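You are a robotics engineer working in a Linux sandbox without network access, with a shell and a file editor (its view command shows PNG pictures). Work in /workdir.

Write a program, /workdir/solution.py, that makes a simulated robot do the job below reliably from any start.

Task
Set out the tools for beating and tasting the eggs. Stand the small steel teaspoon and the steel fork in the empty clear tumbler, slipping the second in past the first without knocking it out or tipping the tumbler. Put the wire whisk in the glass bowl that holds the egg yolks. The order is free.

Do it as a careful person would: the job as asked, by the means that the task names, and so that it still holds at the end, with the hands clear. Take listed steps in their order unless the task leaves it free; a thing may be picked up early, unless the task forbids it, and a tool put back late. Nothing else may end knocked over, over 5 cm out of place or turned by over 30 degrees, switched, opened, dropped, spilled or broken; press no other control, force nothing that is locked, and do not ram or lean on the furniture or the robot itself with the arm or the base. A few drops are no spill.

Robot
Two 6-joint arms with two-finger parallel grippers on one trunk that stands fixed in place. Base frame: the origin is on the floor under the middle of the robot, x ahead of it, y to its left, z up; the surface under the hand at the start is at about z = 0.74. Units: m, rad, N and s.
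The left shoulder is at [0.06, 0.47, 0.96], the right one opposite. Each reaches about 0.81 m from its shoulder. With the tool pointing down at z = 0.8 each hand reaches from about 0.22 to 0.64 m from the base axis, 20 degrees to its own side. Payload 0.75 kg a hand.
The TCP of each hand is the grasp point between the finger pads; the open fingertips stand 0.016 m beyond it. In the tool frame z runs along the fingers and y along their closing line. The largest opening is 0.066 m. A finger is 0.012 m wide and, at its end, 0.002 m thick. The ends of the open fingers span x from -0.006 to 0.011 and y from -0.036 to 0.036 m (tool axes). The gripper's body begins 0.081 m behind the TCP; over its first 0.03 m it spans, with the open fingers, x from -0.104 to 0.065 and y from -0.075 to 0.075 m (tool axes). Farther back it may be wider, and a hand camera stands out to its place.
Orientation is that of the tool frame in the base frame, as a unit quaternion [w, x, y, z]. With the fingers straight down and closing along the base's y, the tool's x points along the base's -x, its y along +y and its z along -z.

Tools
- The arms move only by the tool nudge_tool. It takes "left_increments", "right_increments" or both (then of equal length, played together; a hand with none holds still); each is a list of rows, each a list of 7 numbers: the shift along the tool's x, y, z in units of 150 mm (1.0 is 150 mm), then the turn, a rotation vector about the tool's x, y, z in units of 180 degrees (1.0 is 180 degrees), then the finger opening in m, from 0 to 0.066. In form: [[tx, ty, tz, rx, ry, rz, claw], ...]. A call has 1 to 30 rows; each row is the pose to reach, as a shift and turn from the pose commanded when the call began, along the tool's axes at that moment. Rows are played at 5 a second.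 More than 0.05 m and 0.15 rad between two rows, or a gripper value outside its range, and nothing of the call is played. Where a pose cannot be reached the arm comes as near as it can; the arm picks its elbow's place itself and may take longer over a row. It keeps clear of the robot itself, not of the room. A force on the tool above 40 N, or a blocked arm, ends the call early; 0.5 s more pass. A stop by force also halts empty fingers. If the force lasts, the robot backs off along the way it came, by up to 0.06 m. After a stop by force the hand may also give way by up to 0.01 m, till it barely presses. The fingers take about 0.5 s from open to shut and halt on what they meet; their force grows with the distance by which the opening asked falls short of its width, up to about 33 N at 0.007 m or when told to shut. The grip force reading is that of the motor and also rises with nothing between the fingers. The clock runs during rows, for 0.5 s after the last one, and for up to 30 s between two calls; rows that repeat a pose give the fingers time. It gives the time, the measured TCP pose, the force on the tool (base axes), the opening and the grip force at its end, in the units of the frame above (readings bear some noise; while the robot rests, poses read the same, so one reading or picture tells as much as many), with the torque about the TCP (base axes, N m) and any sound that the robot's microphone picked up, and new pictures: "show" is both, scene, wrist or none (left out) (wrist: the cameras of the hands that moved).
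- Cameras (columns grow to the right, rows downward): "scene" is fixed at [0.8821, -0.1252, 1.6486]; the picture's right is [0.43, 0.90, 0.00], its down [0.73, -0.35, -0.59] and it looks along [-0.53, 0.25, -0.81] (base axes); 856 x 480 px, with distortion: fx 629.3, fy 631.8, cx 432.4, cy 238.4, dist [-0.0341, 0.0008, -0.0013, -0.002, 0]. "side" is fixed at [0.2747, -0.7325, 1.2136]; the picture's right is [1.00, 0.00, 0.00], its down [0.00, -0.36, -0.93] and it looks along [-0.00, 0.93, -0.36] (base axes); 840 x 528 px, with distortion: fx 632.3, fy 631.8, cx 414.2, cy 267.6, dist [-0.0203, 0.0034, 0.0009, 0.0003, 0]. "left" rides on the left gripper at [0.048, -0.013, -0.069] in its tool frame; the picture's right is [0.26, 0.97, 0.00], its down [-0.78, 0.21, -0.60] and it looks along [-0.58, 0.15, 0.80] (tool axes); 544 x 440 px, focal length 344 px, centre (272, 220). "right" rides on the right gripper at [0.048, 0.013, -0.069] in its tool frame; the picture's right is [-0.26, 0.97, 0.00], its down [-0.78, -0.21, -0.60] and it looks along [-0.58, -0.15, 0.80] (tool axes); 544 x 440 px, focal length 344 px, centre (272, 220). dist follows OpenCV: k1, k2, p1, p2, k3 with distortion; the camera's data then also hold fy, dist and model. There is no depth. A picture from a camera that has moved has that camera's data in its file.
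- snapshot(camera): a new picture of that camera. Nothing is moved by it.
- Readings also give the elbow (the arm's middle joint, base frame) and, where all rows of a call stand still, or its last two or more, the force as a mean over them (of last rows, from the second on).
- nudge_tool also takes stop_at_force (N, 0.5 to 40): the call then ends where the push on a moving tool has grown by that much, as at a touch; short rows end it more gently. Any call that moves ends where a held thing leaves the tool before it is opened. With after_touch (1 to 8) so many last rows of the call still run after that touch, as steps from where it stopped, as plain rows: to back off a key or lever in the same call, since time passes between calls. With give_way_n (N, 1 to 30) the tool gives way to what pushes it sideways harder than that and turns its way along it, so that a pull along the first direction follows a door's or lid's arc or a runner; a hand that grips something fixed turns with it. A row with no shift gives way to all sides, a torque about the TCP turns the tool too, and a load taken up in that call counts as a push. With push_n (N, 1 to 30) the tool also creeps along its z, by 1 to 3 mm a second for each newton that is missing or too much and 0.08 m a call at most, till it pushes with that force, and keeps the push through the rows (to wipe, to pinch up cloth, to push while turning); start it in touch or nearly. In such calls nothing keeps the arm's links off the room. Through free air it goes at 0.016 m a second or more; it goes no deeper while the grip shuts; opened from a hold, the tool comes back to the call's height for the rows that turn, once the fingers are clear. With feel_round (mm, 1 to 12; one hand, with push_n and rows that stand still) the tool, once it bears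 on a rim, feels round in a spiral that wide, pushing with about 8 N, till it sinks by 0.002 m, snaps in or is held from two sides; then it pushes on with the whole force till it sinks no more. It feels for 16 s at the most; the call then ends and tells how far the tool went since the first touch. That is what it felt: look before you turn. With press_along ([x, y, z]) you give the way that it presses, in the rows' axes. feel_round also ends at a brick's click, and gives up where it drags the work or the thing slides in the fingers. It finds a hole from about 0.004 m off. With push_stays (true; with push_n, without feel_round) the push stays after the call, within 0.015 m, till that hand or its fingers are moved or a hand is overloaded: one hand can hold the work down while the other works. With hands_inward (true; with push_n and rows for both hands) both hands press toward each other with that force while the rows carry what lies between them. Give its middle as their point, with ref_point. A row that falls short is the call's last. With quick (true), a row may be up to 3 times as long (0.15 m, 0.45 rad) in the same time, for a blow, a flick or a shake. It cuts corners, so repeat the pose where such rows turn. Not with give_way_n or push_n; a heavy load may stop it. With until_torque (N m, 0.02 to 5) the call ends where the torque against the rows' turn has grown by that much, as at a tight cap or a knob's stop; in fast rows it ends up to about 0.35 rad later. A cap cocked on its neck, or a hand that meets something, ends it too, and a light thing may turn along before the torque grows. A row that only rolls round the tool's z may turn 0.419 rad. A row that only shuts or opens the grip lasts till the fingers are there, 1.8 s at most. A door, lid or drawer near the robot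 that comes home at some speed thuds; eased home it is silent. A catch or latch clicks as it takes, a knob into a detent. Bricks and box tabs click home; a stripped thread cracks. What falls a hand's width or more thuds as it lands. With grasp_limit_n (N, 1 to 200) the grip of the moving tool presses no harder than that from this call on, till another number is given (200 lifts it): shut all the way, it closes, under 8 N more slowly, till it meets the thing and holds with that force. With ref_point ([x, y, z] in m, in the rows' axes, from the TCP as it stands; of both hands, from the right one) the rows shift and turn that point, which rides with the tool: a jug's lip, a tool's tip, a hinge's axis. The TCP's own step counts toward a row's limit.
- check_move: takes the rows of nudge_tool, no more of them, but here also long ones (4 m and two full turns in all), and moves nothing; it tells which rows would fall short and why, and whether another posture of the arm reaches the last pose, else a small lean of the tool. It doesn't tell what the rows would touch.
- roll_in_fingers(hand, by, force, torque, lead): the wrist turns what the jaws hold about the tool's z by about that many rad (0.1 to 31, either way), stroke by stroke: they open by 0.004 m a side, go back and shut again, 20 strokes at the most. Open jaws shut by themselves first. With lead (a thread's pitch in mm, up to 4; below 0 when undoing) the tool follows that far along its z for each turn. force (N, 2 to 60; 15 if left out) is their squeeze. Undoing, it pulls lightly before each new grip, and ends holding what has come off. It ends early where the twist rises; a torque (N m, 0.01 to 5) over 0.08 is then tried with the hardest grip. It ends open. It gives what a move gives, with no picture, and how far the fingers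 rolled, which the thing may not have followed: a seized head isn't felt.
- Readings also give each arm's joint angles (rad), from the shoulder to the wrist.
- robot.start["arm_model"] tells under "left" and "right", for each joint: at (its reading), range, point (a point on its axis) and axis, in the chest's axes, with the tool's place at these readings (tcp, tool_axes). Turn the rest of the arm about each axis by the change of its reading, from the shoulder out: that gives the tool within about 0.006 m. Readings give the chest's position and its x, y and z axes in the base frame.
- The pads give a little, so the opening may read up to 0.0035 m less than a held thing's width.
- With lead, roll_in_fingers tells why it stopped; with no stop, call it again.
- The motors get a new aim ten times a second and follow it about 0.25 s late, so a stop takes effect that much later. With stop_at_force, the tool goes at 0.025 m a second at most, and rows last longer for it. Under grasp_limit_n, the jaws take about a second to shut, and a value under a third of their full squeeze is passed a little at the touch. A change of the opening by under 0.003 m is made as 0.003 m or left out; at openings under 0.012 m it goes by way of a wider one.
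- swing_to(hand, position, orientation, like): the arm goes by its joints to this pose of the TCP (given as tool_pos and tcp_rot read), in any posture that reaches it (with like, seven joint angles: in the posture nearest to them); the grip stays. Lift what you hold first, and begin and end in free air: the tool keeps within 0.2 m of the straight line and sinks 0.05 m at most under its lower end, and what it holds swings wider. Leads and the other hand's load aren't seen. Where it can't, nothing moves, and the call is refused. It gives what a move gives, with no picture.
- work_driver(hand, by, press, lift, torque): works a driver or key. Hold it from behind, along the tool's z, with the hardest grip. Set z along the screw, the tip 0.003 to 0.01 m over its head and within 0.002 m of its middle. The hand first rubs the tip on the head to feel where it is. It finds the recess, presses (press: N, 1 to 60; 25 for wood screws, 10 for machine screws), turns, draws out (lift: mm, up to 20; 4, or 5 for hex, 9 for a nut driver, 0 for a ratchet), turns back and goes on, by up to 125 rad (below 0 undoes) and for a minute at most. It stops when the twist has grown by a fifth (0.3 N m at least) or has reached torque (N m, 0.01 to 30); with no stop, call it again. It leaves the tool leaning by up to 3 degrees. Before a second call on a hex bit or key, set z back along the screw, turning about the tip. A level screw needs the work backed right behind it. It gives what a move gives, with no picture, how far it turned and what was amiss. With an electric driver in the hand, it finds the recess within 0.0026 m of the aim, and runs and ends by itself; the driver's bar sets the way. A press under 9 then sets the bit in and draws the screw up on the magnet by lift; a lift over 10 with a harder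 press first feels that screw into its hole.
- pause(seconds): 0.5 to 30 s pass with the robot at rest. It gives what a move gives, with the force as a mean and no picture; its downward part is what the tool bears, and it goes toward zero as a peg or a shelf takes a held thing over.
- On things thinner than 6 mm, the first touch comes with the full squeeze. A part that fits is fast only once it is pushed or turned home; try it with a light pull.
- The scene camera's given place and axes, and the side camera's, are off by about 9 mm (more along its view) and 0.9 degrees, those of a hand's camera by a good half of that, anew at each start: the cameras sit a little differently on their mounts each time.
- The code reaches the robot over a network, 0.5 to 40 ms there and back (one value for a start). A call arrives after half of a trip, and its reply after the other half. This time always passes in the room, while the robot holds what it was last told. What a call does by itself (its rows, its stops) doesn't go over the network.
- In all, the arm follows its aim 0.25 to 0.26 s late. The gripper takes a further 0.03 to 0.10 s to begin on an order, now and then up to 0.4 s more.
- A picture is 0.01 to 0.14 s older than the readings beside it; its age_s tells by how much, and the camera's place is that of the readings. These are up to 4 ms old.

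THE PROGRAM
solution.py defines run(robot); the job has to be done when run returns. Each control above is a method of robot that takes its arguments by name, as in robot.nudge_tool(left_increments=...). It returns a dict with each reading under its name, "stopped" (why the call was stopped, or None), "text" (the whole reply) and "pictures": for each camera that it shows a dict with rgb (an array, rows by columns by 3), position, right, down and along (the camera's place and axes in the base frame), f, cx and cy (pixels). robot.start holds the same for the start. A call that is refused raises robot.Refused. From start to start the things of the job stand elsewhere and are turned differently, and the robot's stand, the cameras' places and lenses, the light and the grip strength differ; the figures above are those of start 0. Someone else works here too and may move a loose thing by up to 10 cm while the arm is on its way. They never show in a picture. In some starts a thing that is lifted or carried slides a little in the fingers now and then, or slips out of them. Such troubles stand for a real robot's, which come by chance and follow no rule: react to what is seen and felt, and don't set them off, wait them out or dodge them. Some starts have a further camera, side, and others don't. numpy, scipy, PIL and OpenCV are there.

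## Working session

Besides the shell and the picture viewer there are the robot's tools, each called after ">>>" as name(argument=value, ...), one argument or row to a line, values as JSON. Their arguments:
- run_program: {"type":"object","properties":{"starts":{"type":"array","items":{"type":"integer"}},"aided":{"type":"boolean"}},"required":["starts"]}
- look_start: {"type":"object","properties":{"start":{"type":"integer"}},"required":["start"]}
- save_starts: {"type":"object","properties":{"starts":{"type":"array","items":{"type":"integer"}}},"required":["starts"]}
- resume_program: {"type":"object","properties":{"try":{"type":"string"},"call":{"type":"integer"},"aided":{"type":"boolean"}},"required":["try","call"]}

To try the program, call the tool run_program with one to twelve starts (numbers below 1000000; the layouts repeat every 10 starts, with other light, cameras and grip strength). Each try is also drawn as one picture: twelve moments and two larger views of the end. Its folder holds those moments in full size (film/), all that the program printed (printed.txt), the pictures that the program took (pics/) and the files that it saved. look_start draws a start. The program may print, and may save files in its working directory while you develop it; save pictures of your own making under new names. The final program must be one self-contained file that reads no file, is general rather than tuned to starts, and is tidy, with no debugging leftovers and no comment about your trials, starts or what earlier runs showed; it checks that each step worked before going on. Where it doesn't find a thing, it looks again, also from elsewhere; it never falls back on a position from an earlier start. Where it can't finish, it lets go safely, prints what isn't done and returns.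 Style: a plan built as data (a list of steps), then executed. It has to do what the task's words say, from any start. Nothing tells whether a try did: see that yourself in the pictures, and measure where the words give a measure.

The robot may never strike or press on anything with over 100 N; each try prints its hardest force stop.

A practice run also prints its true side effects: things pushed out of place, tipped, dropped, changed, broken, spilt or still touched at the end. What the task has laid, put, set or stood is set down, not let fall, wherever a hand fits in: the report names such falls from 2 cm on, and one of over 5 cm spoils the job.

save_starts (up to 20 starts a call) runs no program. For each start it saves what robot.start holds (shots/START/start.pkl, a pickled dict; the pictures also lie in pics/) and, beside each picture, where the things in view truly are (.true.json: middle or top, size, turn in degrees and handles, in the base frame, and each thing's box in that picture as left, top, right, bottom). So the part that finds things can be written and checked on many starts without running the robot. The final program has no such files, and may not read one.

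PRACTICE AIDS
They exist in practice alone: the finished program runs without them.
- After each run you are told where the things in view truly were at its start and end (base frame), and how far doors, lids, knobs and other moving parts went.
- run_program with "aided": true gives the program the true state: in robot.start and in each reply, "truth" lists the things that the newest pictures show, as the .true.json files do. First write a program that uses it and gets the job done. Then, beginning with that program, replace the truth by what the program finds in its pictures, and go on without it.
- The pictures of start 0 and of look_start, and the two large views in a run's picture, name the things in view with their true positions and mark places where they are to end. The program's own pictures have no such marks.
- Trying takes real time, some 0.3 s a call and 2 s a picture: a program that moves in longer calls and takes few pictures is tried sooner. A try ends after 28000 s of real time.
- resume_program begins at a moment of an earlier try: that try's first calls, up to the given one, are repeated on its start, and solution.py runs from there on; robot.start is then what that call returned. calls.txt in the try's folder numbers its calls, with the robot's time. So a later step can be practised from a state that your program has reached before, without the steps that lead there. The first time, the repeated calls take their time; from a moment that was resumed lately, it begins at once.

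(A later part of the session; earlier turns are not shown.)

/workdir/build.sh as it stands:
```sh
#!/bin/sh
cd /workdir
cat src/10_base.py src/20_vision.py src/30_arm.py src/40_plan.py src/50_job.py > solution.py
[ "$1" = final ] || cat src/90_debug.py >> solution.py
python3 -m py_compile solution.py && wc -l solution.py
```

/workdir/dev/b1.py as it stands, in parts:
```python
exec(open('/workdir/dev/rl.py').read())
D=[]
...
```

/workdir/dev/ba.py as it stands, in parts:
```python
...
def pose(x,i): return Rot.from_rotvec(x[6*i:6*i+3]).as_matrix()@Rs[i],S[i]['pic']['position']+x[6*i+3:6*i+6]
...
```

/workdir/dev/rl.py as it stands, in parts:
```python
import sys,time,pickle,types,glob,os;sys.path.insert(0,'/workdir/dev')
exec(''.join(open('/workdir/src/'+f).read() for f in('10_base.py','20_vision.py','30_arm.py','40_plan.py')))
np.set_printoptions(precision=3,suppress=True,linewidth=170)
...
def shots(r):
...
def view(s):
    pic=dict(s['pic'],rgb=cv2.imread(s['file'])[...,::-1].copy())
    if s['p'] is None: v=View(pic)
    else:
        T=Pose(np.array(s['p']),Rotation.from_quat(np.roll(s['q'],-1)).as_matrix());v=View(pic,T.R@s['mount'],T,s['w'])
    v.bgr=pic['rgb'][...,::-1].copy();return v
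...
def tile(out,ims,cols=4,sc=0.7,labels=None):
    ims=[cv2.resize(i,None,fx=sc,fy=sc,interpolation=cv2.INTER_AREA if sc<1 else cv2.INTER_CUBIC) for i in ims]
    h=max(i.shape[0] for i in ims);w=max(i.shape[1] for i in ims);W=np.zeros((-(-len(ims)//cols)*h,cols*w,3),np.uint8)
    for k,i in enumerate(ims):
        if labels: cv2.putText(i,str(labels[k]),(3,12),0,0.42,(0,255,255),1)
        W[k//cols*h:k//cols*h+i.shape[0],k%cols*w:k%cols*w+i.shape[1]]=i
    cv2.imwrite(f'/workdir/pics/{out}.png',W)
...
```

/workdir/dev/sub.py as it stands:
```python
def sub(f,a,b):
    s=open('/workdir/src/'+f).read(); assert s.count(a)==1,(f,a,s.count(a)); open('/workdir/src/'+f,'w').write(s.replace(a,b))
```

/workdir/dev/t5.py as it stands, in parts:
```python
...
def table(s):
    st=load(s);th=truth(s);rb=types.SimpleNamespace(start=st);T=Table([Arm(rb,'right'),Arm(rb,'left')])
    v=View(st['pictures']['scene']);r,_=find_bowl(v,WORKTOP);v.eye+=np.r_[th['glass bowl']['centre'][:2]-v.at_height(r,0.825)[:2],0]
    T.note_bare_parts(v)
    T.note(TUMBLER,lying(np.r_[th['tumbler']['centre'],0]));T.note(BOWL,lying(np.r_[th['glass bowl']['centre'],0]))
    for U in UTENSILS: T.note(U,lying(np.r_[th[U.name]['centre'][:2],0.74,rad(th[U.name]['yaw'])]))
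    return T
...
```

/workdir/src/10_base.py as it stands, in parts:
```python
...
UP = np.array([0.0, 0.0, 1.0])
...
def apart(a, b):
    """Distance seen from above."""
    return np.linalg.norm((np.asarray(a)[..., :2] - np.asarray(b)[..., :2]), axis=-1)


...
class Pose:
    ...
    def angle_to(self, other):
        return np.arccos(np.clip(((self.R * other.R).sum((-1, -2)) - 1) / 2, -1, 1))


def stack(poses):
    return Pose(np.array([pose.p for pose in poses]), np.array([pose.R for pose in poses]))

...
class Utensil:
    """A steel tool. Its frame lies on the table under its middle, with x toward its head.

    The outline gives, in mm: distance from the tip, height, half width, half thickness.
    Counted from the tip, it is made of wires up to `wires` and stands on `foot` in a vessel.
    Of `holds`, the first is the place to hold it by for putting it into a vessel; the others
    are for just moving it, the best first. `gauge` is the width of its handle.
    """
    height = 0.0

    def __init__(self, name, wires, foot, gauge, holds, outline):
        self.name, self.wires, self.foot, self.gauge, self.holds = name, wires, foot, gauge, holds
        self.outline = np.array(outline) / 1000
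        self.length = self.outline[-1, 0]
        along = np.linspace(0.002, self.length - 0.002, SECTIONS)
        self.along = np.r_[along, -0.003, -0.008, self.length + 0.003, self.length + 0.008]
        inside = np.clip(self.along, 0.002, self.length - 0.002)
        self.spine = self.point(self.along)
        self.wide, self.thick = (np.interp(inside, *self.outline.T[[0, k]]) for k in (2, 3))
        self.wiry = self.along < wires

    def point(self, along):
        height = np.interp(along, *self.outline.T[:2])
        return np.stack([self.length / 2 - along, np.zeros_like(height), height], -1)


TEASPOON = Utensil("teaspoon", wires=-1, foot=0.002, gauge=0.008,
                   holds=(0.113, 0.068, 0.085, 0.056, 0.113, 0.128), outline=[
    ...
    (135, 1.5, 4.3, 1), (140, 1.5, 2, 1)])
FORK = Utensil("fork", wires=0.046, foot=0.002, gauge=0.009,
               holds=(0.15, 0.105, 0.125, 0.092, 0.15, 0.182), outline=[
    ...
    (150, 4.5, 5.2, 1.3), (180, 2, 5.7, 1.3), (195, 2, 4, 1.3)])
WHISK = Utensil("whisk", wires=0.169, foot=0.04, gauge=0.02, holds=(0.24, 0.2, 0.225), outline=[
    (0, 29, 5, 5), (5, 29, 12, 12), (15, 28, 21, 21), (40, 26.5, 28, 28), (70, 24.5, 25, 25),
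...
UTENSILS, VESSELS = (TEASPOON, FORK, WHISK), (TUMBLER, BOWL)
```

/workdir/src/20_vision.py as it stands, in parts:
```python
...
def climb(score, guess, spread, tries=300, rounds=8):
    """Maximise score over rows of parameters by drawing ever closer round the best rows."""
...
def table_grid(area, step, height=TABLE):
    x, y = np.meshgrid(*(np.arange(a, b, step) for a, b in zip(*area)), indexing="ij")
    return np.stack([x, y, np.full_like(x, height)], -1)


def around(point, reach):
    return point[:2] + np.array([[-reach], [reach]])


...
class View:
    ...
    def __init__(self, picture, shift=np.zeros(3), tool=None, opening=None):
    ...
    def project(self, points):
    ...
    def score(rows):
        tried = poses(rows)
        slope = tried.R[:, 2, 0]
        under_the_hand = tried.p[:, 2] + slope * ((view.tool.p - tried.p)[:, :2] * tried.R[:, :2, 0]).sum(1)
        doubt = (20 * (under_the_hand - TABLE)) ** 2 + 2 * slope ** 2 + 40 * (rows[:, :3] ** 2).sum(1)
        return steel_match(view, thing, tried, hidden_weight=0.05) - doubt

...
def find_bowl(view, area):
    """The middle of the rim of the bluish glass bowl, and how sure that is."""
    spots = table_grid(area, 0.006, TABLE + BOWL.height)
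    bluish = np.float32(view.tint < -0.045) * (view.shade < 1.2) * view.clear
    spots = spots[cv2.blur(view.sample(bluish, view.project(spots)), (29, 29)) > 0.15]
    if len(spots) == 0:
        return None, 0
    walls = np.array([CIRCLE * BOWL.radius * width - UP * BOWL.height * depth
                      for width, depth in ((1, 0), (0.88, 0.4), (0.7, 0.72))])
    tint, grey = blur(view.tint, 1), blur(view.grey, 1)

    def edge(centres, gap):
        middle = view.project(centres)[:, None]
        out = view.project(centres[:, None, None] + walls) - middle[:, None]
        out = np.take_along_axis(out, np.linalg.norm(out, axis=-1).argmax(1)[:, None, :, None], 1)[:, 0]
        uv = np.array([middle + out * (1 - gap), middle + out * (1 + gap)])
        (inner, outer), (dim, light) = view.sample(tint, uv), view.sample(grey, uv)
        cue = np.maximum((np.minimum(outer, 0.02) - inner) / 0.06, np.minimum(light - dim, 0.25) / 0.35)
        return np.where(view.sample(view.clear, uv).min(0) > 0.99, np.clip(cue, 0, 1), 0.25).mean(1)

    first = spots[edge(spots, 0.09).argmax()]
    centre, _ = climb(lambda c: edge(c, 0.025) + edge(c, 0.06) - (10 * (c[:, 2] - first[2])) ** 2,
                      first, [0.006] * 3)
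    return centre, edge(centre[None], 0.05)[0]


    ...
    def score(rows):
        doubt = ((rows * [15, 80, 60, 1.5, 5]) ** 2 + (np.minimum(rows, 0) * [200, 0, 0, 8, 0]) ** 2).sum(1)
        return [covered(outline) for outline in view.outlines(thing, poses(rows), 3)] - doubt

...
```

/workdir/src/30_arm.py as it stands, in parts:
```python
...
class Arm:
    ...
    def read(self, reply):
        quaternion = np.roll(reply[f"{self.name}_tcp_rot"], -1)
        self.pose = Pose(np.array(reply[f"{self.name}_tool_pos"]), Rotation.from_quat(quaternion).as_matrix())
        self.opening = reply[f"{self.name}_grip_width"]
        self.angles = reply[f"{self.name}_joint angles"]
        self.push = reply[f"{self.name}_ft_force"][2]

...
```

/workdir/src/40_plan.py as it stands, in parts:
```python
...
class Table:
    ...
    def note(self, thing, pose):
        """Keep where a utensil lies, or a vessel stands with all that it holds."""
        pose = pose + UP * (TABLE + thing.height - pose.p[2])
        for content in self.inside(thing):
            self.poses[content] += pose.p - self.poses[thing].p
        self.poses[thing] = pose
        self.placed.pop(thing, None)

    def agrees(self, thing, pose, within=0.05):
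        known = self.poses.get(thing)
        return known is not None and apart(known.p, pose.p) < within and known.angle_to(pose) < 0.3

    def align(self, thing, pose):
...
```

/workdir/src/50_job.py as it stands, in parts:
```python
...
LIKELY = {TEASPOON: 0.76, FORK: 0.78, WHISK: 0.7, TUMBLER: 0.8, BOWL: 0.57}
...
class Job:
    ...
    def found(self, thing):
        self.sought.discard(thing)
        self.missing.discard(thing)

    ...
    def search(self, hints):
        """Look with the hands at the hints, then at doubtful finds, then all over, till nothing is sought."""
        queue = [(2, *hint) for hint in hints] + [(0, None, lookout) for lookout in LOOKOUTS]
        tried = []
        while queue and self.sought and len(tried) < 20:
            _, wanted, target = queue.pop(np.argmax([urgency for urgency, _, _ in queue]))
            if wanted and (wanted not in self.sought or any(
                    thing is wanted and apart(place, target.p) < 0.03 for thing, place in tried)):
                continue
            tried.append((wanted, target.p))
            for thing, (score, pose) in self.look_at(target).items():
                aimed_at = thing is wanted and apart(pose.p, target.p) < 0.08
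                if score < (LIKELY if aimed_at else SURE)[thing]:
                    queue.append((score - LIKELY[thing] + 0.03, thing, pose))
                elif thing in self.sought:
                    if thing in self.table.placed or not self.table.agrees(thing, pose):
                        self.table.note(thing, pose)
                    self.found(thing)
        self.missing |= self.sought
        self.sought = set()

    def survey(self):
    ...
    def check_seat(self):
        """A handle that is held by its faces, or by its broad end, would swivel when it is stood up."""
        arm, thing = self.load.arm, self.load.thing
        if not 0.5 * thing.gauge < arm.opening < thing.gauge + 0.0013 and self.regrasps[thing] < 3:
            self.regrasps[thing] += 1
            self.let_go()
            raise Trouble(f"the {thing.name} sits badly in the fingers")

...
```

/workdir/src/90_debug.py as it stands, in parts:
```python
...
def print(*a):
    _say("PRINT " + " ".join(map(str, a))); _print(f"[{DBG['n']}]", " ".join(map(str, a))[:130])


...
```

```bash
cd /workdir && export OMP_NUM_THREADS=1 && cat > /tmp/p.py <<'EOF'
exec(open('/workdir/dev/sub.py').read())
sub('10_base.py','''        return np.arccos(np.clip(((self.R * other.R).sum((-1, -2)) - 1) / 2, -1, 1))
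''','''        return np.arccos(np.clip(((self.R * other.R).sum((-1, -2)) - 1) / 2, -1, 1))

    def near(self, other, within):
        return apart(self.p, other.p) < within and self.angle_to(other) < 0.3
''')
sub('40_plan.py','''        known = self.poses.get(thing)
        return known is not None and apart(known.p, pose.p) < within and known.angle_to(pose) < 0.3
''','''        return thing in self.poses and self.poses[thing].near(pose, within)
''')
sub('50_job.py','''        tried = []
''','''        tried, doubtful = [], []
''')
sub('50_job.py','''                    queue.append((score - LIKELY[thing] + 0.03, thing, pose))
''','''                    queue.append((score - LIKELY[thing] + 0.03, thing, pose))
                    doubtful.append((thing, pose))
''')
sub('50_job.py','''        self.missing |= self.sought
        self.sought = set()
''','''        self.settle_for(doubtful)
        self.missing |= self.sought
        self.sought = set()

    def settle_for(self, doubtful):
        """A utensil that is partly hidden never matches well; three looks that agree will do for it."""
        for thing in self.sought & set(UTENSILS) - set(self.table.placed):
            poses = [pose for seen, pose in doubtful if seen is thing]
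            votes = [sum(pose.near(other, 0.025) for other in poses) for pose in poses]
            if max(votes, default=0) >= 3:
                self.table.note(thing, poses[np.argmax(votes)])
                self.found(thing)
''')
sub('20_vision.py','''    first = spots[edge(spots, 0.09).argmax()]
    centre, _ = climb(lambda c: edge(c, 0.025) + edge(c, 0.06) - (10 * (c[:, 2] - first[2])) ** 2,
                      first, [0.006] * 3)
''','''    def score(centres):
        return edge(centres, 0.025) + edge(centres, 0.06) - (10 * (centres[:, 2] - spots[0, 2])) ** 2

    layers = [spots + UP * rise for rise in (-0.015, 0, 0.015)]
    fits = [climb(score, layer[edge(layer, 0.09).argmax()], [0.006] * 3) for layer in layers]
    centre = max(fits, key=lambda fit: fit[1])[0]
''')
sub('10_base.py','''    are for just moving it, the best first. `gauge` is the width of its handle.
''','''    are for just moving it, the best first. `gauge` is the width of its handle, and `seat` the
    range of finger openings that tell of a sound grip at the first hold.
''')
sub('10_base.py','''    def __init__(self, name, wires, foot, gauge, holds, outline):
        self.name, self.wires, self.foot, self.gauge, self.holds = name, wires, foot, gauge, holds
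''','''    def __init__(self, name, wires, foot, gauge, seat, holds, outline):
        self.name, self.wires, self.foot = name, wires, foot
        self.gauge, self.seat, self.holds = gauge, seat, holds
''')
sub('10_base.py','gauge=0.008,','gauge=0.008, seat=(0.004, 0.0095),')
sub('10_base.py','gauge=0.009,','gauge=0.009, seat=(0.004, 0.0103),')
sub('10_base.py','gauge=0.02, holds=','gauge=0.02, seat=(0.0188, 0.022),\n                holds=')
sub('50_job.py','''        """A handle that is held by its faces, or by its broad end, would swivel when it is stood up."""
''','''        """A handle that is held askew, by its faces or by its broad end would swivel on the way."""
''')
sub('50_job.py','0.5 * thing.gauge < arm.opening < thing.gauge + 0.0013','thing.seat[0] < arm.opening < thing.seat[1]')
EOF
python3 /tmp/p.py; cat > dev/b2.py <<'EOF'
exec(open('/workdir/dev/rl.py').read())
out=[]
for d in sorted(glob.glob('/workdir/runs/02[014]*_start*')):
    r=os.path.basename(d);S=shots(r)
    for s in S:
        if s['stack'][-1:]==['sight'] and 'file' in s and 'glass bowl' in s['truth'] and s['cam']=='left':
            b=np.array(s['truth']['glass bowl']['centre'])
            if s['p'][1]<0.15 or s['p'][0]<0.38: continue
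            v=view(s);t=time.time();c,sc=find_bowl(v,around(b,0.08))
            if c is not None: out.append(f"{r[4:].replace('start','')}:{((c-b)[:2]*1000).round().astype(int)} z{c[2]:.3f} {sc:.2f}")
print('; '.join(out),time.time()-t)
EOF
python3 dev/b2.py | sed 's/ \+/ /g'; grep -h -A3 "held_at(G(\w* fork s=0.150" runs/024*/trace.txt | grep -o "set_fingers.* w=[0-9.]*" | grep -o "w=.*" | sort | tr '\n' ' '
```

```text
20:[ 1 -3] z0.836 0.84; 22:[-6 5] z0.829 0.86; 23:[-7 2] z0.826 0.85; 25:[7 8] z0.833 0.84; 26:[ -2 -14] z0.831 0.82; 27:[-8 -8] z0.829 0.90; 27:[-5 -9] z0.826 0.88; 27:[-7 -7] z0.828 0.87; 31:[ 0 -4] z0.837 0.88; 32:[2 1] z0.841 0.75; 34:[-3 -3] z0.821 0.86; 35:[ 4 10] z0.830 0.81; 36:[ -6 -15] z0.830 0.81; 37:[-6 -4] z0.827 0.85; 28:[ -1 -16] z0.834 0.80; 28:[ -2 -12] z0.831 0.81; 28:[ -2 -13] z0.825 0.78; 28:[ -1 -12] z0.831 0.80; 29:[-7 -9] z0.825 0.82; 33:[-7 1] z0.825 0.86; 35:[5 5] z0.842 0.77; 36:[ 1 -16] z0.822 0.73; 36:[ -2 -17] z0.822 0.84; 36:[-5 -8] z0.823 0.82; 38:[ -1 -12] z0.834 0.84 0.21981096267700195
w=0.0092 w=0.0092 w=0.0092 w=0.0093 w=0.0094 w=0.0095 w=0.0096 w=0.0101 
```

```bash
cd /workdir && ./build.sh && cp solution.py data/solution_025.py
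```

```text
1582 solution.py
```

>>> run_program(
  starts=[40,41,42,43,44,45,46,47,48,49],
  aided=true,
)

```text
start 40: the program ran to its end; ended at 385 s after 275 calls; force stops 0; side effects: yolk was pushed out of place; picture: runs/025_start40/film.png
truly, at the start (base frame, m): teaspoon middle [0.325, 0.049, 0.747], turned 95.0 degrees; tumbler top [0.401, 0.081, 0.752], turned 4.0 degrees; fork middle [0.344, -0.087, 0.751], turned 12.0 degrees; whisk middle [0.36, -0.17, 0.767], turned 0.0 degrees; glass bowl middle [0.583, 0.321, 0.783], turned 0.0 degrees; tumbler middle [0.401, 0.081, 0.786], turned 4.0 degrees; clean paper towel middle [0.378, 0.305, 0.74], its own corners [[0.264, 0.19, 0.74], [0.492, 0.19, 0.74], [0.492, 0.42, 0.74], [0.264, 0.42, 0.74]], 100% lying open; burnt crumb middle [0.256, 0.32, 0.743], turned 95.0 degrees; stained paper towel middle [0.358, 0.338, 0.741], its own corners [[0.233, 0.223, 0.74], [0.483, 0.225, 0.741], [0.482, 0.453, 0.74], [0.23, 0.451, 0.74]], 100% lying open; piece of mozzarella middle [0.573, 0.009, 0.754], turned 114.0 degrees; basil leaf middle [0.604, -0.009, 0.752], turned 140.0 degrees; piece of mozzarella middle [0.62, -0.041, 0.754], turned 71.0 degrees; egg yolk middle [0.557, 0.31, 0.749]; piece of mozzarella middle [0.594, 0.075, 0.754], turned 167.0 degrees; piece of mozzarella middle [0.634, 0.027, 0.754], turned 160.0 degrees
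truly, at the end (base frame, m): teaspoon middle [0.429, 0.091, 0.816], turned -113.0 degrees; tumbler top [0.401, 0.081, 0.752], turned 4.0 degrees; fork middle [0.432, 0.085, 0.83], turned -170.0 degrees; whisk middle [0.531, 0.322, 0.826], turned -1.0 degrees; glass bowl middle [0.583, 0.321, 0.783], turned 0.0 degrees; bacon rasher middle [0.33, 0.557, 0.764]; bacon rasher middle [0.318, 0.6, 0.765]; cast-iron skillet middle [0.36, 0.67, 0.783], turned 73.0 degrees; cling film middle [0.537, 0.511, 0.817], turned -7.0 degrees; bacon rasher middle [0.4, 0.575, 0.765]; bacon rasher middle [0.347, 0.636, 0.765]; round wooden board middle [0.345, 0.608, 0.748], turned 20.0 degrees; bacon rasher middle [0.361, 0.675, 0.764]; basting brush middle [0.639, 0.543, 0.837], turned -11.0 degrees; stained paper towel middle [0.358, 0.338, 0.741], its own corners [[0.233, 0.223, 0.74], [0.483, 0.225, 0.741], [0.482, 0.453, 0.74], [0.23, 0.451, 0.74]], 100% lying open; sauce tub middle [0.571, 0.507, 0.785], turned -7.0 degrees
[37] teaspoon: the right arm was stopped: stopped in row 6 (right hand): the held thing left the tool; the commanded pose is now the me
END calls=275 t=385 cpu=54

start 41: the program ran to its end; ended at 325 s after 215 calls; force stops 0; side effects: none; picture: runs/025_start41/film.png
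truly, at the start (base frame, m): teaspoon middle [0.4, -0.1, 0.747], turned 0.0 degrees; tumbler top [0.389, 0.024, 0.752], turned 137.0 degrees; fork middle [0.321, -0.182, 0.751], turned -177.0 degrees; whisk middle [0.396, -0.36, 0.767], turned -100.0 degrees; glass bowl middle [0.583, 0.221, 0.783], turned 0.0 degrees; tumbler middle [0.389, 0.024, 0.786], turned 137.0 degrees; clean paper towel middle [0.378, 0.205, 0.74], its own corners [[0.264, 0.09, 0.74], [0.492, 0.09, 0.74], [0.492, 0.32, 0.74], [0.264, 0.32, 0.74]], 100% lying open; stained paper towel middle [0.358, 0.238, 0.741], its own corners [[0.233, 0.123, 0.74], [0.483, 0.125, 0.741], [0.482, 0.353, 0.74], [0.23, 0.351, 0.74]], 100% lying open; piece of mozzarella middle [0.573, -0.091, 0.754], turned 114.0 degrees; piece of mozzarella middle [0.62, -0.141, 0.754], turned 71.0 degrees; basil leaf middle [0.604, -0.109, 0.752], turned 140.0 degrees; piece of mozzarella middle [0.594, -0.025, 0.754], turned 167.0 degrees; plain pizza base middle [0.64, -0.38, 0.75], turned 80.0 degrees; egg yolk middle [0.557, 0.21, 0.749]; pizza pan middle [0.64, -0.38, 0.747], turned 0.0 degrees; piece of mozzarella middle [0.634, -0.073, 0.754], turned 160.0 degrees
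truly, at the end (base frame, m): teaspoon middle [0.405, 0.046, 0.815], turned 177.0 degrees; tumbler top [0.389, 0.024, 0.752], turned 137.0 degrees; fork middle [0.384, 0.055, 0.831], turned -83.0 degrees; whisk middle [0.531, 0.229, 0.824], turned -5.0 degrees; glass bowl middle [0.583, 0.221, 0.783], turned 0.0 degrees; cast-iron skillet middle [0.36, 0.57, 0.783], turned 73.0 degrees; bacon rasher middle [0.318, 0.5, 0.765]; bacon rasher middle [0.347, 0.536, 0.765]; bacon rasher middle [0.33, 0.457, 0.764]; bacon rasher middle [0.361, 0.575, 0.764]; bacon rasher middle [0.4, 0.475, 0.765]; round wooden board middle [0.345, 0.508, 0.748], turned 20.0 degrees; cling film middle [0.537, 0.411, 0.817], turned -7.0 degrees; basting brush middle [0.639, 0.443, 0.837], turned -11.0 degrees; sauce tub middle [0.571, 0.407, 0.785], turned -7.0 degrees; stained paper towel middle [0.358, 0.238, 0.741], its own corners [[0.233, 0.123, 0.74], [0.483, 0.125, 0.741], [0.482, 0.353, 0.74], [0.23, 0.351, 0.74]], 100% lying open
[21] teaspoon: the teaspoon is no longer there
[116] fork: it is not clear what the tumbler holds
END calls=215 t=325 cpu=47

start 42: the program ran to its end; ended at 438 s after 303 calls; force stops 0; side effects: none; picture: runs/025_start42/film.png
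truly, at the start (base frame, m): teaspoon middle [0.3, -0.101, 0.747], turned 103.0 degrees; tumbler top [0.342, 0.064, 0.752], turned -62.0 degrees; fork middle [0.356, -0.217, 0.751], turned 90.0 degrees; whisk middle [0.29, -0.331, 0.767], turned -86.0 degrees; glass bowl middle [0.583, 0.271, 0.783], turned 0.0 degrees; tumbler middle [0.342, 0.064, 0.786], turned -62.0 degrees; piece of mozzarella middle [0.573, -0.041, 0.754], turned 114.0 degrees; piece of mozzarella middle [0.62, -0.091, 0.754], turned 71.0 degrees; basil leaf middle [0.604, -0.059, 0.752], turned 140.0 degrees; burnt crumb middle [0.256, 0.27, 0.743], turned 95.0 degrees; clean paper towel middle [0.378, 0.255, 0.74], its own corners [[0.264, 0.14, 0.74], [0.492, 0.14, 0.74], [0.492, 0.37, 0.74], [0.264, 0.37, 0.74]], 100% lying open; plain pizza base middle [0.64, -0.33, 0.75], turned 80.0 degrees; stained paper towel middle [0.358, 0.288, 0.741], its own corners [[0.233, 0.173, 0.74], [0.483, 0.175, 0.741], [0.482, 0.403, 0.74], [0.23, 0.401, 0.74]], 100% lying open; pizza pan middle [0.64, -0.33, 0.747], turned 0.0 degrees; piece of mozzarella middle [0.594, 0.025, 0.754], turned 167.0 degrees; piece of mozzarella middle [0.634, -0.023, 0.754], turned 160.0 degrees
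truly, at the end (base frame, m): teaspoon middle [0.349, 0.093, 0.816], turned -151.0 degrees; tumbler top [0.342, 0.064, 0.752], turned -62.0 degrees; fork middle [0.342, 0.095, 0.83], turned -91.0 degrees; whisk middle [0.541, 0.274, 0.826], turned -1.0 degrees; glass bowl middle [0.593, 0.272, 0.783], turned -2.0 degrees; cast-iron skillet middle [0.36, 0.62, 0.783], turned 73.0 degrees; bacon rasher middle [0.318, 0.55, 0.765]; bacon rasher middle [0.33, 0.507, 0.764]; bacon rasher middle [0.347, 0.586, 0.765]; bacon rasher middle [0.4, 0.525, 0.765]; round wooden board middle [0.345, 0.558, 0.748], turned 20.0 degrees; cling film middle [0.537, 0.461, 0.817], turned -7.0 degrees; bacon rasher middle [0.361, 0.625, 0.764]; basting brush middle [0.639, 0.493, 0.837], turned -11.0 degrees; sauce tub middle [0.571, 0.457, 0.785], turned -7.0 degrees; stained paper towel middle [0.358, 0.288, 0.741], its own corners [[0.233, 0.173, 0.74], [0.483, 0.175, 0.741], [0.482, 0.403, 0.74], [0.23, 0.401, 0.74]], 100% lying open
[127] fork: the fork is no longer there
END calls=303 t=438 cpu=70

start 43: the program ran to its end; ended at 307 s after 226 calls; force stops 0; side effects: none; picture: runs/025_start43/film.png
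truly, at the start (base frame, m): teaspoon middle [0.32, -0.009, 0.747], turned -2.0 degrees; tumbler top [0.287, 0.132, 0.752], turned 169.0 degrees; fork middle [0.352, -0.078, 0.751], turned -15.0 degrees; whisk middle [0.345, -0.273, 0.767], turned 30.0 degrees; glass bowl middle [0.583, 0.321, 0.783], turned 0.0 degrees; tumbler middle [0.287, 0.132, 0.786], turned 169.0 degrees; clean paper towel middle [0.378, 0.305, 0.74], its own corners [[0.264, 0.19, 0.74], [0.492, 0.19, 0.74], [0.492, 0.42, 0.74], [0.264, 0.42, 0.74]], 100% lying open; stained paper towel middle [0.358, 0.338, 0.741], its own corners [[0.233, 0.223, 0.74], [0.483, 0.225, 0.741], [0.482, 0.453, 0.74], [0.23, 0.451, 0.74]], 100% lying open; egg yolk middle [0.557, 0.31, 0.749]; piece of mozzarella middle [0.594, 0.075, 0.754], turned 167.0 degrees; egg yolk middle [0.599, 0.322, 0.749]; cling film middle [0.537, 0.511, 0.817], turned -7.0 degrees; piece of mozzarella middle [0.573, 0.009, 0.754], turned 114.0 degrees; basil leaf middle [0.604, -0.009, 0.752], turned 140.0 degrees; piece of mozzarella middle [0.62, -0.041, 0.754], turned 71.0 degrees; piece of mozzarella middle [0.659, 0.091, 0.754], turned 3.0 degrees
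truly, at the end (base frame, m): teaspoon middle [0.258, 0.138, 0.816], turned -61.0 degrees; tumbler top [0.287, 0.132, 0.752], turned 169.0 degrees; fork middle [0.257, 0.124, 0.83], turned 15.0 degrees; whisk middle [0.532, 0.321, 0.826], turned 0.0 degrees; glass bowl middle [0.583, 0.321, 0.783], turned 0.0 degrees; bacon rasher middle [0.33, 0.557, 0.764]; bacon rasher middle [0.318, 0.6, 0.765]; cast-iron skillet middle [0.36, 0.67, 0.783], turned 73.0 degrees; cling film middle [0.537, 0.511, 0.817], turned -7.0 degrees; bacon rasher middle [0.4, 0.575, 0.765]; bacon rasher middle [0.347, 0.636, 0.765]; round wooden board middle [0.345, 0.608, 0.748], turned 20.0 degrees; bacon rasher middle [0.361, 0.675, 0.764]; basting brush middle [0.639, 0.543, 0.837], turned -11.0 degrees; stained paper towel middle [0.358, 0.338, 0.741], its own corners [[0.233, 0.223, 0.74], [0.483, 0.225, 0.741], [0.482, 0.453, 0.74], [0.23, 0.451, 0.74]], 100% lying open; sauce tub middle [0.571, 0.507, 0.785], turned -7.0 degrees
[82] fork: the left arm was stopped: stopped in row 4 (left hand): the held thing left the tool; the commanded pose is now the measured
[129] fork: it is not clear what the tumbler holds
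END calls=226 t=306 cpu=38

start 44: the program ran to its end; ended at 375 s after 256 calls; force stops 0; side effects: none; picture: runs/025_start44/film.png
truly, at the start (base frame, m): teaspoon middle [0.295, -0.004, 0.747], turned -136.0 degrees; tumbler top [0.41, 0.031, 0.752], turned 86.0 degrees; fork middle [0.319, -0.126, 0.751], turned 13.0 degrees; whisk middle [0.32, -0.31, 0.766], turned -19.0 degrees; glass bowl middle [0.583, 0.271, 0.783], turned 0.0 degrees; tumbler middle [0.41, 0.031, 0.786], turned 86.0 degrees; clean paper towel middle [0.378, 0.255, 0.74], its own corners [[0.264, 0.14, 0.74], [0.492, 0.14, 0.74], [0.492, 0.37, 0.74], [0.264, 0.37, 0.74]], 100% lying open; stained paper towel middle [0.358, 0.288, 0.741], its own corners [[0.233, 0.173, 0.74], [0.483, 0.175, 0.741], [0.482, 0.403, 0.74], [0.23, 0.401, 0.74]], 100% lying open; piece of mozzarella middle [0.594, 0.025, 0.754], turned 167.0 degrees; piece of mozzarella middle [0.573, -0.041, 0.754], turned 114.0 degrees; egg yolk middle [0.557, 0.26, 0.749]; basil leaf middle [0.604, -0.059, 0.752], turned 140.0 degrees; piece of mozzarella middle [0.634, -0.023, 0.754], turned 160.0 degrees; piece of mozzarella middle [0.659, 0.041, 0.754], turned 3.0 degrees; egg yolk middle [0.599, 0.272, 0.749]; margherita pizza middle [0.64, -0.025, 0.75], turned 40.0 degrees
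truly, at the end (base frame, m): teaspoon middle [0.424, 0.057, 0.816], turned -171.0 degrees; tumbler top [0.41, 0.031, 0.752], turned 86.0 degrees; fork middle [0.404, 0.062, 0.831], turned -84.0 degrees; whisk middle [0.536, 0.269, 0.826], turned -2.0 degrees; glass bowl middle [0.588, 0.27, 0.783], turned -1.0 degrees; cast-iron skillet middle [0.36, 0.62, 0.783], turned 73.0 degrees; bacon rasher middle [0.318, 0.55, 0.765]; bacon rasher middle [0.33, 0.507, 0.764]; bacon rasher middle [0.347, 0.586, 0.765]; bacon rasher middle [0.4, 0.525, 0.765]; round wooden board middle [0.345, 0.558, 0.748], turned 20.0 degrees; bacon rasher middle [0.361, 0.625, 0.764]; cling film middle [0.537, 0.461, 0.817], turned -7.0 degrees; basting brush middle [0.639, 0.493, 0.837], turned -11.0 degrees; sauce tub middle [0.571, 0.457, 0.785], turned -7.0 degrees; stained paper towel middle [0.358, 0.288, 0.741], its own corners [[0.233, 0.173, 0.74], [0.483, 0.175, 0.741], [0.482, 0.403, 0.74], [0.23, 0.401, 0.74]], 100% lying open
END calls=256 t=375 cpu=59

start 45: the program ran to its end; ended at 343 s after 223 calls; force stops 0; side effects: none; picture: runs/025_start45/film.png
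truly, at the start (base frame, m): teaspoon middle [0.419, -0.021, 0.747], turned 111.0 degrees; tumbler top [0.319, 0.069, 0.752], turned 171.0 degrees; fork middle [0.353, -0.142, 0.751], turned -171.0 degrees; whisk middle [0.36, -0.22, 0.767], turned 0.0 degrees; glass bowl middle [0.583, 0.271, 0.783], turned 0.0 degrees; tumbler middle [0.319, 0.069, 0.786], turned 171.0 degrees; clean paper towel middle [0.378, 0.255, 0.74], its own corners [[0.264, 0.14, 0.74], [0.492, 0.14, 0.74], [0.492, 0.37, 0.74], [0.264, 0.37, 0.74]], 100% lying open; burnt crumb middle [0.256, 0.27, 0.743], turned 95.0 degrees; stained paper towel middle [0.358, 0.288, 0.741], its own corners [[0.233, 0.173, 0.74], [0.483, 0.175, 0.741], [0.482, 0.403, 0.74], [0.23, 0.401, 0.74]], 100% lying open; egg yolk middle [0.557, 0.26, 0.749]; piece of mozzarella middle [0.594, 0.025, 0.754], turned 167.0 degrees; piece of mozzarella middle [0.573, -0.041, 0.754], turned 114.0 degrees; egg yolk middle [0.599, 0.272, 0.749]; cling film middle [0.537, 0.461, 0.817], turned -7.0 degrees; basil leaf middle [0.604, -0.059, 0.752], turned 140.0 degrees; piece of mozzarella middle [0.634, -0.023, 0.754], turned 160.0 degrees
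truly, at the end (base frame, m): teaspoon middle [0.315, 0.093, 0.813], turned -136.0 degrees; tumbler top [0.319, 0.069, 0.752], turned 171.0 degrees; fork middle [0.293, 0.086, 0.83], turned -35.0 degrees; whisk middle [0.554, 0.304, 0.827], turned -28.0 degrees; glass bowl middle [0.593, 0.268, 0.783], turned 2.0 degrees; cast-iron skillet middle [0.36, 0.62, 0.783], turned 73.0 degrees; bacon rasher middle [0.33, 0.507, 0.764]; bacon rasher middle [0.318, 0.55, 0.765]; bacon rasher middle [0.347, 0.586, 0.765]; bacon rasher middle [0.4, 0.525, 0.765]; cling film middle [0.537, 0.461, 0.817], turned -7.0 degrees; round wooden board middle [0.345, 0.558, 0.748], turned 20.0 degrees; bacon rasher middle [0.361, 0.625, 0.764]; basting brush middle [0.639, 0.493, 0.837], turned -11.0 degrees; sauce tub middle [0.571, 0.457, 0.785], turned -7.0 degrees; stained paper towel middle [0.358, 0.288, 0.741], its own corners [[0.233, 0.173, 0.74], [0.483, 0.175, 0.741], [0.482, 0.403, 0.74], [0.23, 0.401, 0.74]], 100% lying open
[16] teaspoon: the way into the tumbler is not as expected
[120] whisk: no hand gets at the whisk
[123] whisk: no hand gets at the whisk
[127] whisk: no hand gets at the whisk
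[131] whisk: no hand gets at the whisk
END calls=223 t=343 cpu=52

start 46: the program ran to its end; ended at 432 s after 275 calls; force stops 0; side effects: none; picture: runs/025_start46/film.png
truly, at the start (base frame, m): teaspoon middle [0.357, -0.058, 0.747], turned -160.0 degrees; tumbler top [0.366, 0.078, 0.752], turned -123.0 degrees; fork middle [0.39, -0.12, 0.751], turned 0.0 degrees; whisk middle [0.36, -0.22, 0.767], turned 0.0 degrees; glass bowl middle [0.583, 0.271, 0.783], turned 0.0 degrees; tumbler middle [0.366, 0.078, 0.786], turned -123.0 degrees; burnt crumb middle [0.256, 0.27, 0.743], turned 95.0 degrees; clean paper towel middle [0.378, 0.255, 0.74], its own corners [[0.264, 0.14, 0.74], [0.492, 0.14, 0.74], [0.492, 0.37, 0.74], [0.264, 0.37, 0.74]], 100% lying open; stained paper towel middle [0.358, 0.288, 0.741], its own corners [[0.233, 0.173, 0.74], [0.483, 0.175, 0.741], [0.482, 0.403, 0.74], [0.23, 0.401, 0.74]], 100% lying open; piece of mozzarella middle [0.573, -0.041, 0.754], turned 114.0 degrees; piece of mozzarella middle [0.594, 0.025, 0.754], turned 167.0 degrees
truly, at the end (base frame, m): teaspoon middle [0.38, 0.102, 0.815], turned -176.0 degrees; tumbler top [0.366, 0.078, 0.752], turned -123.0 degrees; fork middle [0.358, 0.109, 0.831], turned -80.0 degrees; whisk middle [0.531, 0.269, 0.826], turned 0.0 degrees; glass bowl middle [0.583, 0.271, 0.783], turned 0.0 degrees; cast-iron skillet middle [0.36, 0.62, 0.783], turned 73.0 degrees; bacon rasher middle [0.318, 0.55, 0.765]; bacon rasher middle [0.33, 0.507, 0.764]; bacon rasher middle [0.347, 0.586, 0.765]; bacon rasher middle [0.4, 0.525, 0.765]; round wooden board middle [0.345, 0.558, 0.748], turned 20.0 degrees; bacon rasher middle [0.361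, 0.625, 0.764]; cling film middle [0.537, 0.461, 0.817], turned -7.0 degrees; basting brush middle [0.639, 0.493, 0.837], turned -11.0 degrees; sauce tub middle [0.571, 0.457, 0.785], turned -7.0 degrees; stained paper towel middle [0.358, 0.288, 0.741], its own corners [[0.233, 0.173, 0.74], [0.483, 0.175, 0.741], [0.482, 0.403, 0.74], [0.23, 0.401, 0.74]], 100% lying open
[142] fork: it is not clear what the tumbler holds
[178] teaspoon: the teaspoon or the tumbler is nowhere to be seen
END calls=275 t=432 cpu=75

start 47: the program ran to its end; ended at 627 s after 381 calls; force stops 0; side effects: none; picture: runs/025_start47/film.png
truly, at the start (base frame, m): teaspoon middle [0.407, -0.016, 0.747], turned -109.0 degrees; tumbler top [0.297, 0.044, 0.752], turned -36.0 degrees; fork middle [0.357, -0.136, 0.751], turned -12.0 degrees; whisk middle [0.36, -0.22, 0.767], turned 0.0 degrees; glass bowl middle [0.583, 0.271, 0.783], turned 0.0 degrees; tumbler middle [0.297, 0.044, 0.786], turned -36.0 degrees; burnt crumb middle [0.256, 0.27, 0.743], turned 95.0 degrees; piece of mozzarella middle [0.573, -0.041, 0.754], turned 114.0 degrees; clean paper towel middle [0.378, 0.255, 0.74], its own corners [[0.264, 0.14, 0.74], [0.492, 0.14, 0.74], [0.492, 0.37, 0.74], [0.264, 0.37, 0.74]], 100% lying open; stained paper towel middle [0.358, 0.288, 0.741], its own corners [[0.233, 0.173, 0.74], [0.483, 0.175, 0.741], [0.482, 0.403, 0.74], [0.23, 0.401, 0.74]], 100% lying open; piece of mozzarella middle [0.62, -0.091, 0.754], turned 71.0 degrees; basil leaf middle [0.604, -0.059, 0.752], turned 140.0 degrees; plain pizza base middle [0.64, -0.33, 0.75], turned 80.0 degrees; pizza pan middle [0.64, -0.33, 0.747], turned 0.0 degrees; piece of mozzarella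 middle [0.594, 0.025, 0.754], turned 167.0 degrees; piece of mozzarella middle [0.634, -0.023, 0.754], turned 160.0 degrees
truly, at the end (base frame, m): teaspoon middle [0.316, 0.038, 0.811], turned 117.0 degrees; tumbler top [0.297, 0.044, 0.752], turned -36.0 degrees; fork middle [0.289, 0.074, 0.831], turned -82.0 degrees; whisk middle [0.528, 0.258, 0.825], turned 9.0 degrees; glass bowl middle [0.583, 0.271, 0.783], turned 0.0 degrees; cast-iron skillet middle [0.36, 0.62, 0.783], turned 73.0 degrees; bacon rasher middle [0.318, 0.55, 0.765]; bacon rasher middle [0.33, 0.507, 0.764]; bacon rasher middle [0.347, 0.586, 0.765]; bacon rasher middle [0.4, 0.525, 0.765]; round wooden board middle [0.345, 0.558, 0.748], turned 20.0 degrees; bacon rasher middle [0.361, 0.625, 0.764]; cling film middle [0.537, 0.461, 0.817], turned -7.0 degrees; basting brush middle [0.639, 0.493, 0.837], turned -11.0 degrees; sauce tub middle [0.571, 0.457, 0.785], turned -7.0 degrees; stained paper towel middle [0.358, 0.288, 0.741], its own corners [[0.233, 0.173, 0.74], [0.483, 0.175, 0.741], [0.482, 0.403, 0.74], [0.23, 0.401, 0.74]], 100% lying open
[30] teaspoon: the teaspoon is no longer there
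[65] teaspoon: the right arm was stopped: stopped in row 5 (right hand): the held thing left the tool; the commanded pose is now the me
[255] whisk: the whisk does not lie as expected
[262] whisk: the whisk does not lie as expected
[269] whisk: the whisk does not lie as expected
[279] whisk: the whisk does not lie as expected
[320] whisk: the right arm was stopped: stopped in row 5 (right hand): the held thing left the tool; the commanded pose is now the measu
[329] whisk: the whisk does not lie as expected
END calls=381 t=627 cpu=115

start 48: the program ran to its end; ended at 318 s after 238 calls; force stops 0; side effects: none; picture: runs/025_start48/film.png
truly, at the start (base frame, m): teaspoon middle [0.396, -0.049, 0.747], turned 169.0 degrees; tumbler top [0.417, 0.053, 0.752], turned 165.0 degrees; fork middle [0.44, -0.12, 0.751], turned 0.0 degrees; whisk middle [0.477, -0.342, 0.767], turned 89.0 degrees; glass bowl middle [0.633, 0.271, 0.783], turned 0.0 degrees; tumbler middle [0.417, 0.053, 0.786], turned 165.0 degrees; burnt crumb middle [0.306, 0.27, 0.743], turned 95.0 degrees; clean paper towel middle [0.428, 0.255, 0.74], its own corners [[0.314, 0.14, 0.74], [0.542, 0.14, 0.74], [0.542, 0.37, 0.74], [0.314, 0.37, 0.74]], 100% lying open; stained paper towel middle [0.408, 0.288, 0.741], its own corners [[0.283, 0.173, 0.74], [0.533, 0.175, 0.741], [0.532, 0.403, 0.74], [0.28, 0.401, 0.74]], 100% lying open; piece of mozzarella middle [0.623, -0.041, 0.754], turned 114.0 degrees; basil leaf middle [0.654, -0.059, 0.752], turned 140.0 degrees
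truly, at the end (base frame, m): teaspoon middle [0.434, 0.063, 0.811], turned 172.0 degrees; tumbler top [0.417, 0.053, 0.752], turned 165.0 degrees; fork middle [0.39, 0.076, 0.838], turned -62.0 degrees; whisk middle [0.587, 0.266, 0.827], turned 1.0 degrees; glass bowl middle [0.638, 0.271, 0.783], turned -2.0 degrees; bacon rasher middle [0.368, 0.55, 0.765]; cast-iron skillet middle [0.41, 0.62, 0.783], turned 73.0 degrees; bacon rasher middle [0.38, 0.507, 0.764]; bacon rasher middle [0.397, 0.586, 0.765]; round wooden board middle [0.395, 0.558, 0.748], turned 20.0 degrees; bacon rasher middle [0.45, 0.525, 0.765]; bacon rasher middle [0.411, 0.625, 0.764]; cling film middle [0.587, 0.461, 0.817], turned -7.0 degrees; basting brush middle [0.689, 0.493, 0.837], turned -11.0 degrees; stained paper towel middle [0.408, 0.288, 0.741], its own corners [[0.283, 0.173, 0.74], [0.533, 0.175, 0.741], [0.532, 0.403, 0.74], [0.28, 0.401, 0.74]], 100% lying open; sauce tub middle [0.621, 0.457, 0.785], turned -7.0 degrees
END calls=238 t=318 cpu=38

start 49: the program ran to its end; ended at 343 s after 246 calls; force stops 0; side effects: none; picture: runs/025_start49/film.png
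truly, at the start (base frame, m): teaspoon middle [0.277, 0.008, 0.747], turned 160.0 degrees; tumbler top [0.42, 0.05, 0.752], turned 0.0 degrees; fork middle [0.441, -0.133, 0.751], turned -88.0 degrees; whisk middle [0.306, -0.319, 0.767], turned -84.0 degrees; glass bowl middle [0.583, 0.271, 0.783], turned 0.0 degrees; tumbler middle [0.42, 0.05, 0.786], turned 0.0 degrees; clean paper towel middle [0.378, 0.255, 0.74], its own corners [[0.264, 0.14, 0.74], [0.492, 0.14, 0.74], [0.492, 0.37, 0.74], [0.264, 0.37, 0.74]], 100% lying open; stained paper towel middle [0.358, 0.288, 0.741], its own corners [[0.233, 0.173, 0.74], [0.483, 0.175, 0.741], [0.482, 0.403, 0.74], [0.23, 0.401, 0.74]], 100% lying open; egg yolk middle [0.557, 0.26, 0.749]; piece of mozzarella middle [0.594, 0.025, 0.754], turned 167.0 degrees; piece of mozzarella middle [0.573, -0.041, 0.754], turned 114.0 degrees; egg yolk middle [0.599, 0.272, 0.749]; cling film middle [0.537, 0.461, 0.817], turned -7.0 degrees; basil leaf middle [0.604, -0.059, 0.752], turned 140.0 degrees; piece of mozzarella middle [0.659, 0.041, 0.754], turned 3.0 degrees; piece of mozzarella middle [0.634, -0.023, 0.754], turned 160.0 degrees
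truly, at the end (base frame, m): teaspoon middle [0.428, 0.078, 0.816], turned -155.0 degrees; tumbler top [0.42, 0.05, 0.752], turned 0.0 degrees; fork middle [0.414, 0.08, 0.83], turned -80.0 degrees; whisk middle [0.53, 0.269, 0.827], turned -3.0 degrees; glass bowl middle [0.583, 0.271, 0.783], turned 0.0 degrees; cast-iron skillet middle [0.36, 0.62, 0.783], turned 73.0 degrees; bacon rasher middle [0.318, 0.55, 0.765]; bacon rasher middle [0.33, 0.507, 0.764]; bacon rasher middle [0.347, 0.586, 0.765]; bacon rasher middle [0.4, 0.525, 0.765]; round wooden board middle [0.345, 0.558, 0.748], turned 20.0 degrees; bacon rasher middle [0.361, 0.625, 0.764]; cling film middle [0.537, 0.461, 0.817], turned -7.0 degrees; basting brush middle [0.639, 0.493, 0.837], turned -11.0 degrees; sauce tub middle [0.571, 0.457, 0.785], turned -7.0 degrees; stained paper towel middle [0.358, 0.288, 0.741], its own corners [[0.233, 0.173, 0.74], [0.483, 0.175, 0.741], [0.482, 0.403, 0.74], [0.23, 0.401, 0.74]], 100% lying open
END calls=246 t=343 cpu=51
```

```bash
cd /workdir && export OMP_NUM_THREADS=1; python3 dev/an.py 025; ls runs/025_start40/pics | tail -4; cat > /tmp/v.py <<'EOF'
exec(open('/workdir/dev/rl.py').read())
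ims=[];L=[]
for r in ['025_start4%d'%k for k in range(10)]+['024_start35','024_start28']:
    S=[s for s in shots(r) if s['cam']=='left' and s['stack'][-1:]==['release']]
    s=S[-1];v=view(s);b=np.array(s['truth']['glass bowl']['centre'])
    G=table_grid(around(b,0.12),0.001,0.755);im=cv2.remap(v.bgr,np.float32(v.project(G)),None,cv2.INTER_LINEAR)[::-1,::-1]
    ims.append(np.uint8(np.clip(im*(200/np.percentile(im,95)),0,255)).copy());L.append(r[4:])
tile('m1',ims,6,1.0,L)
EOF
rm -f pics/m1.png; python3 /tmp/v.py
```

```text
/025_start40 picks 6 looks 6 whisk -52 z0.826 t23 | 19:grasp/te for 16mm t1; 20:grasp/te for 43mm t0
/025_start41 picks 5 looks 5 whisk -53 z0.824 t47 | 
/025_start42 picks 7 looks 12 whisk -51 z0.826 t23 | 298:lower/wh gla 9mm t0
/025_start43 picks 5 looks 2 whisk -51 z0.826 t23 | 
/025_start44 picks 5 looks 12 whisk -52 z0.826 t25 | 251:lower/wh gla 5mm t0
/025_start45 picks 4 looks 8 whisk -51 z0.827 t22 | 218:lower/wh gla 10mm t0
/025_start46 picks 5 looks 18 whisk -52 z0.826 t28 | 
/025_start47 picks 13 looks 18 whisk -56 z0.825 t27 | 
/025_start48 picks 5 looks 3 whisk -51 z0.827 t23 | 63:grasp/te for 55mm t0; 233:lower/wh gla 5mm t0
/025_start49 picks 5 looks 9 whisk -53 z0.827 t25 | 
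303_scene.json
303_scene.png
311_left.json
311_left.png
```

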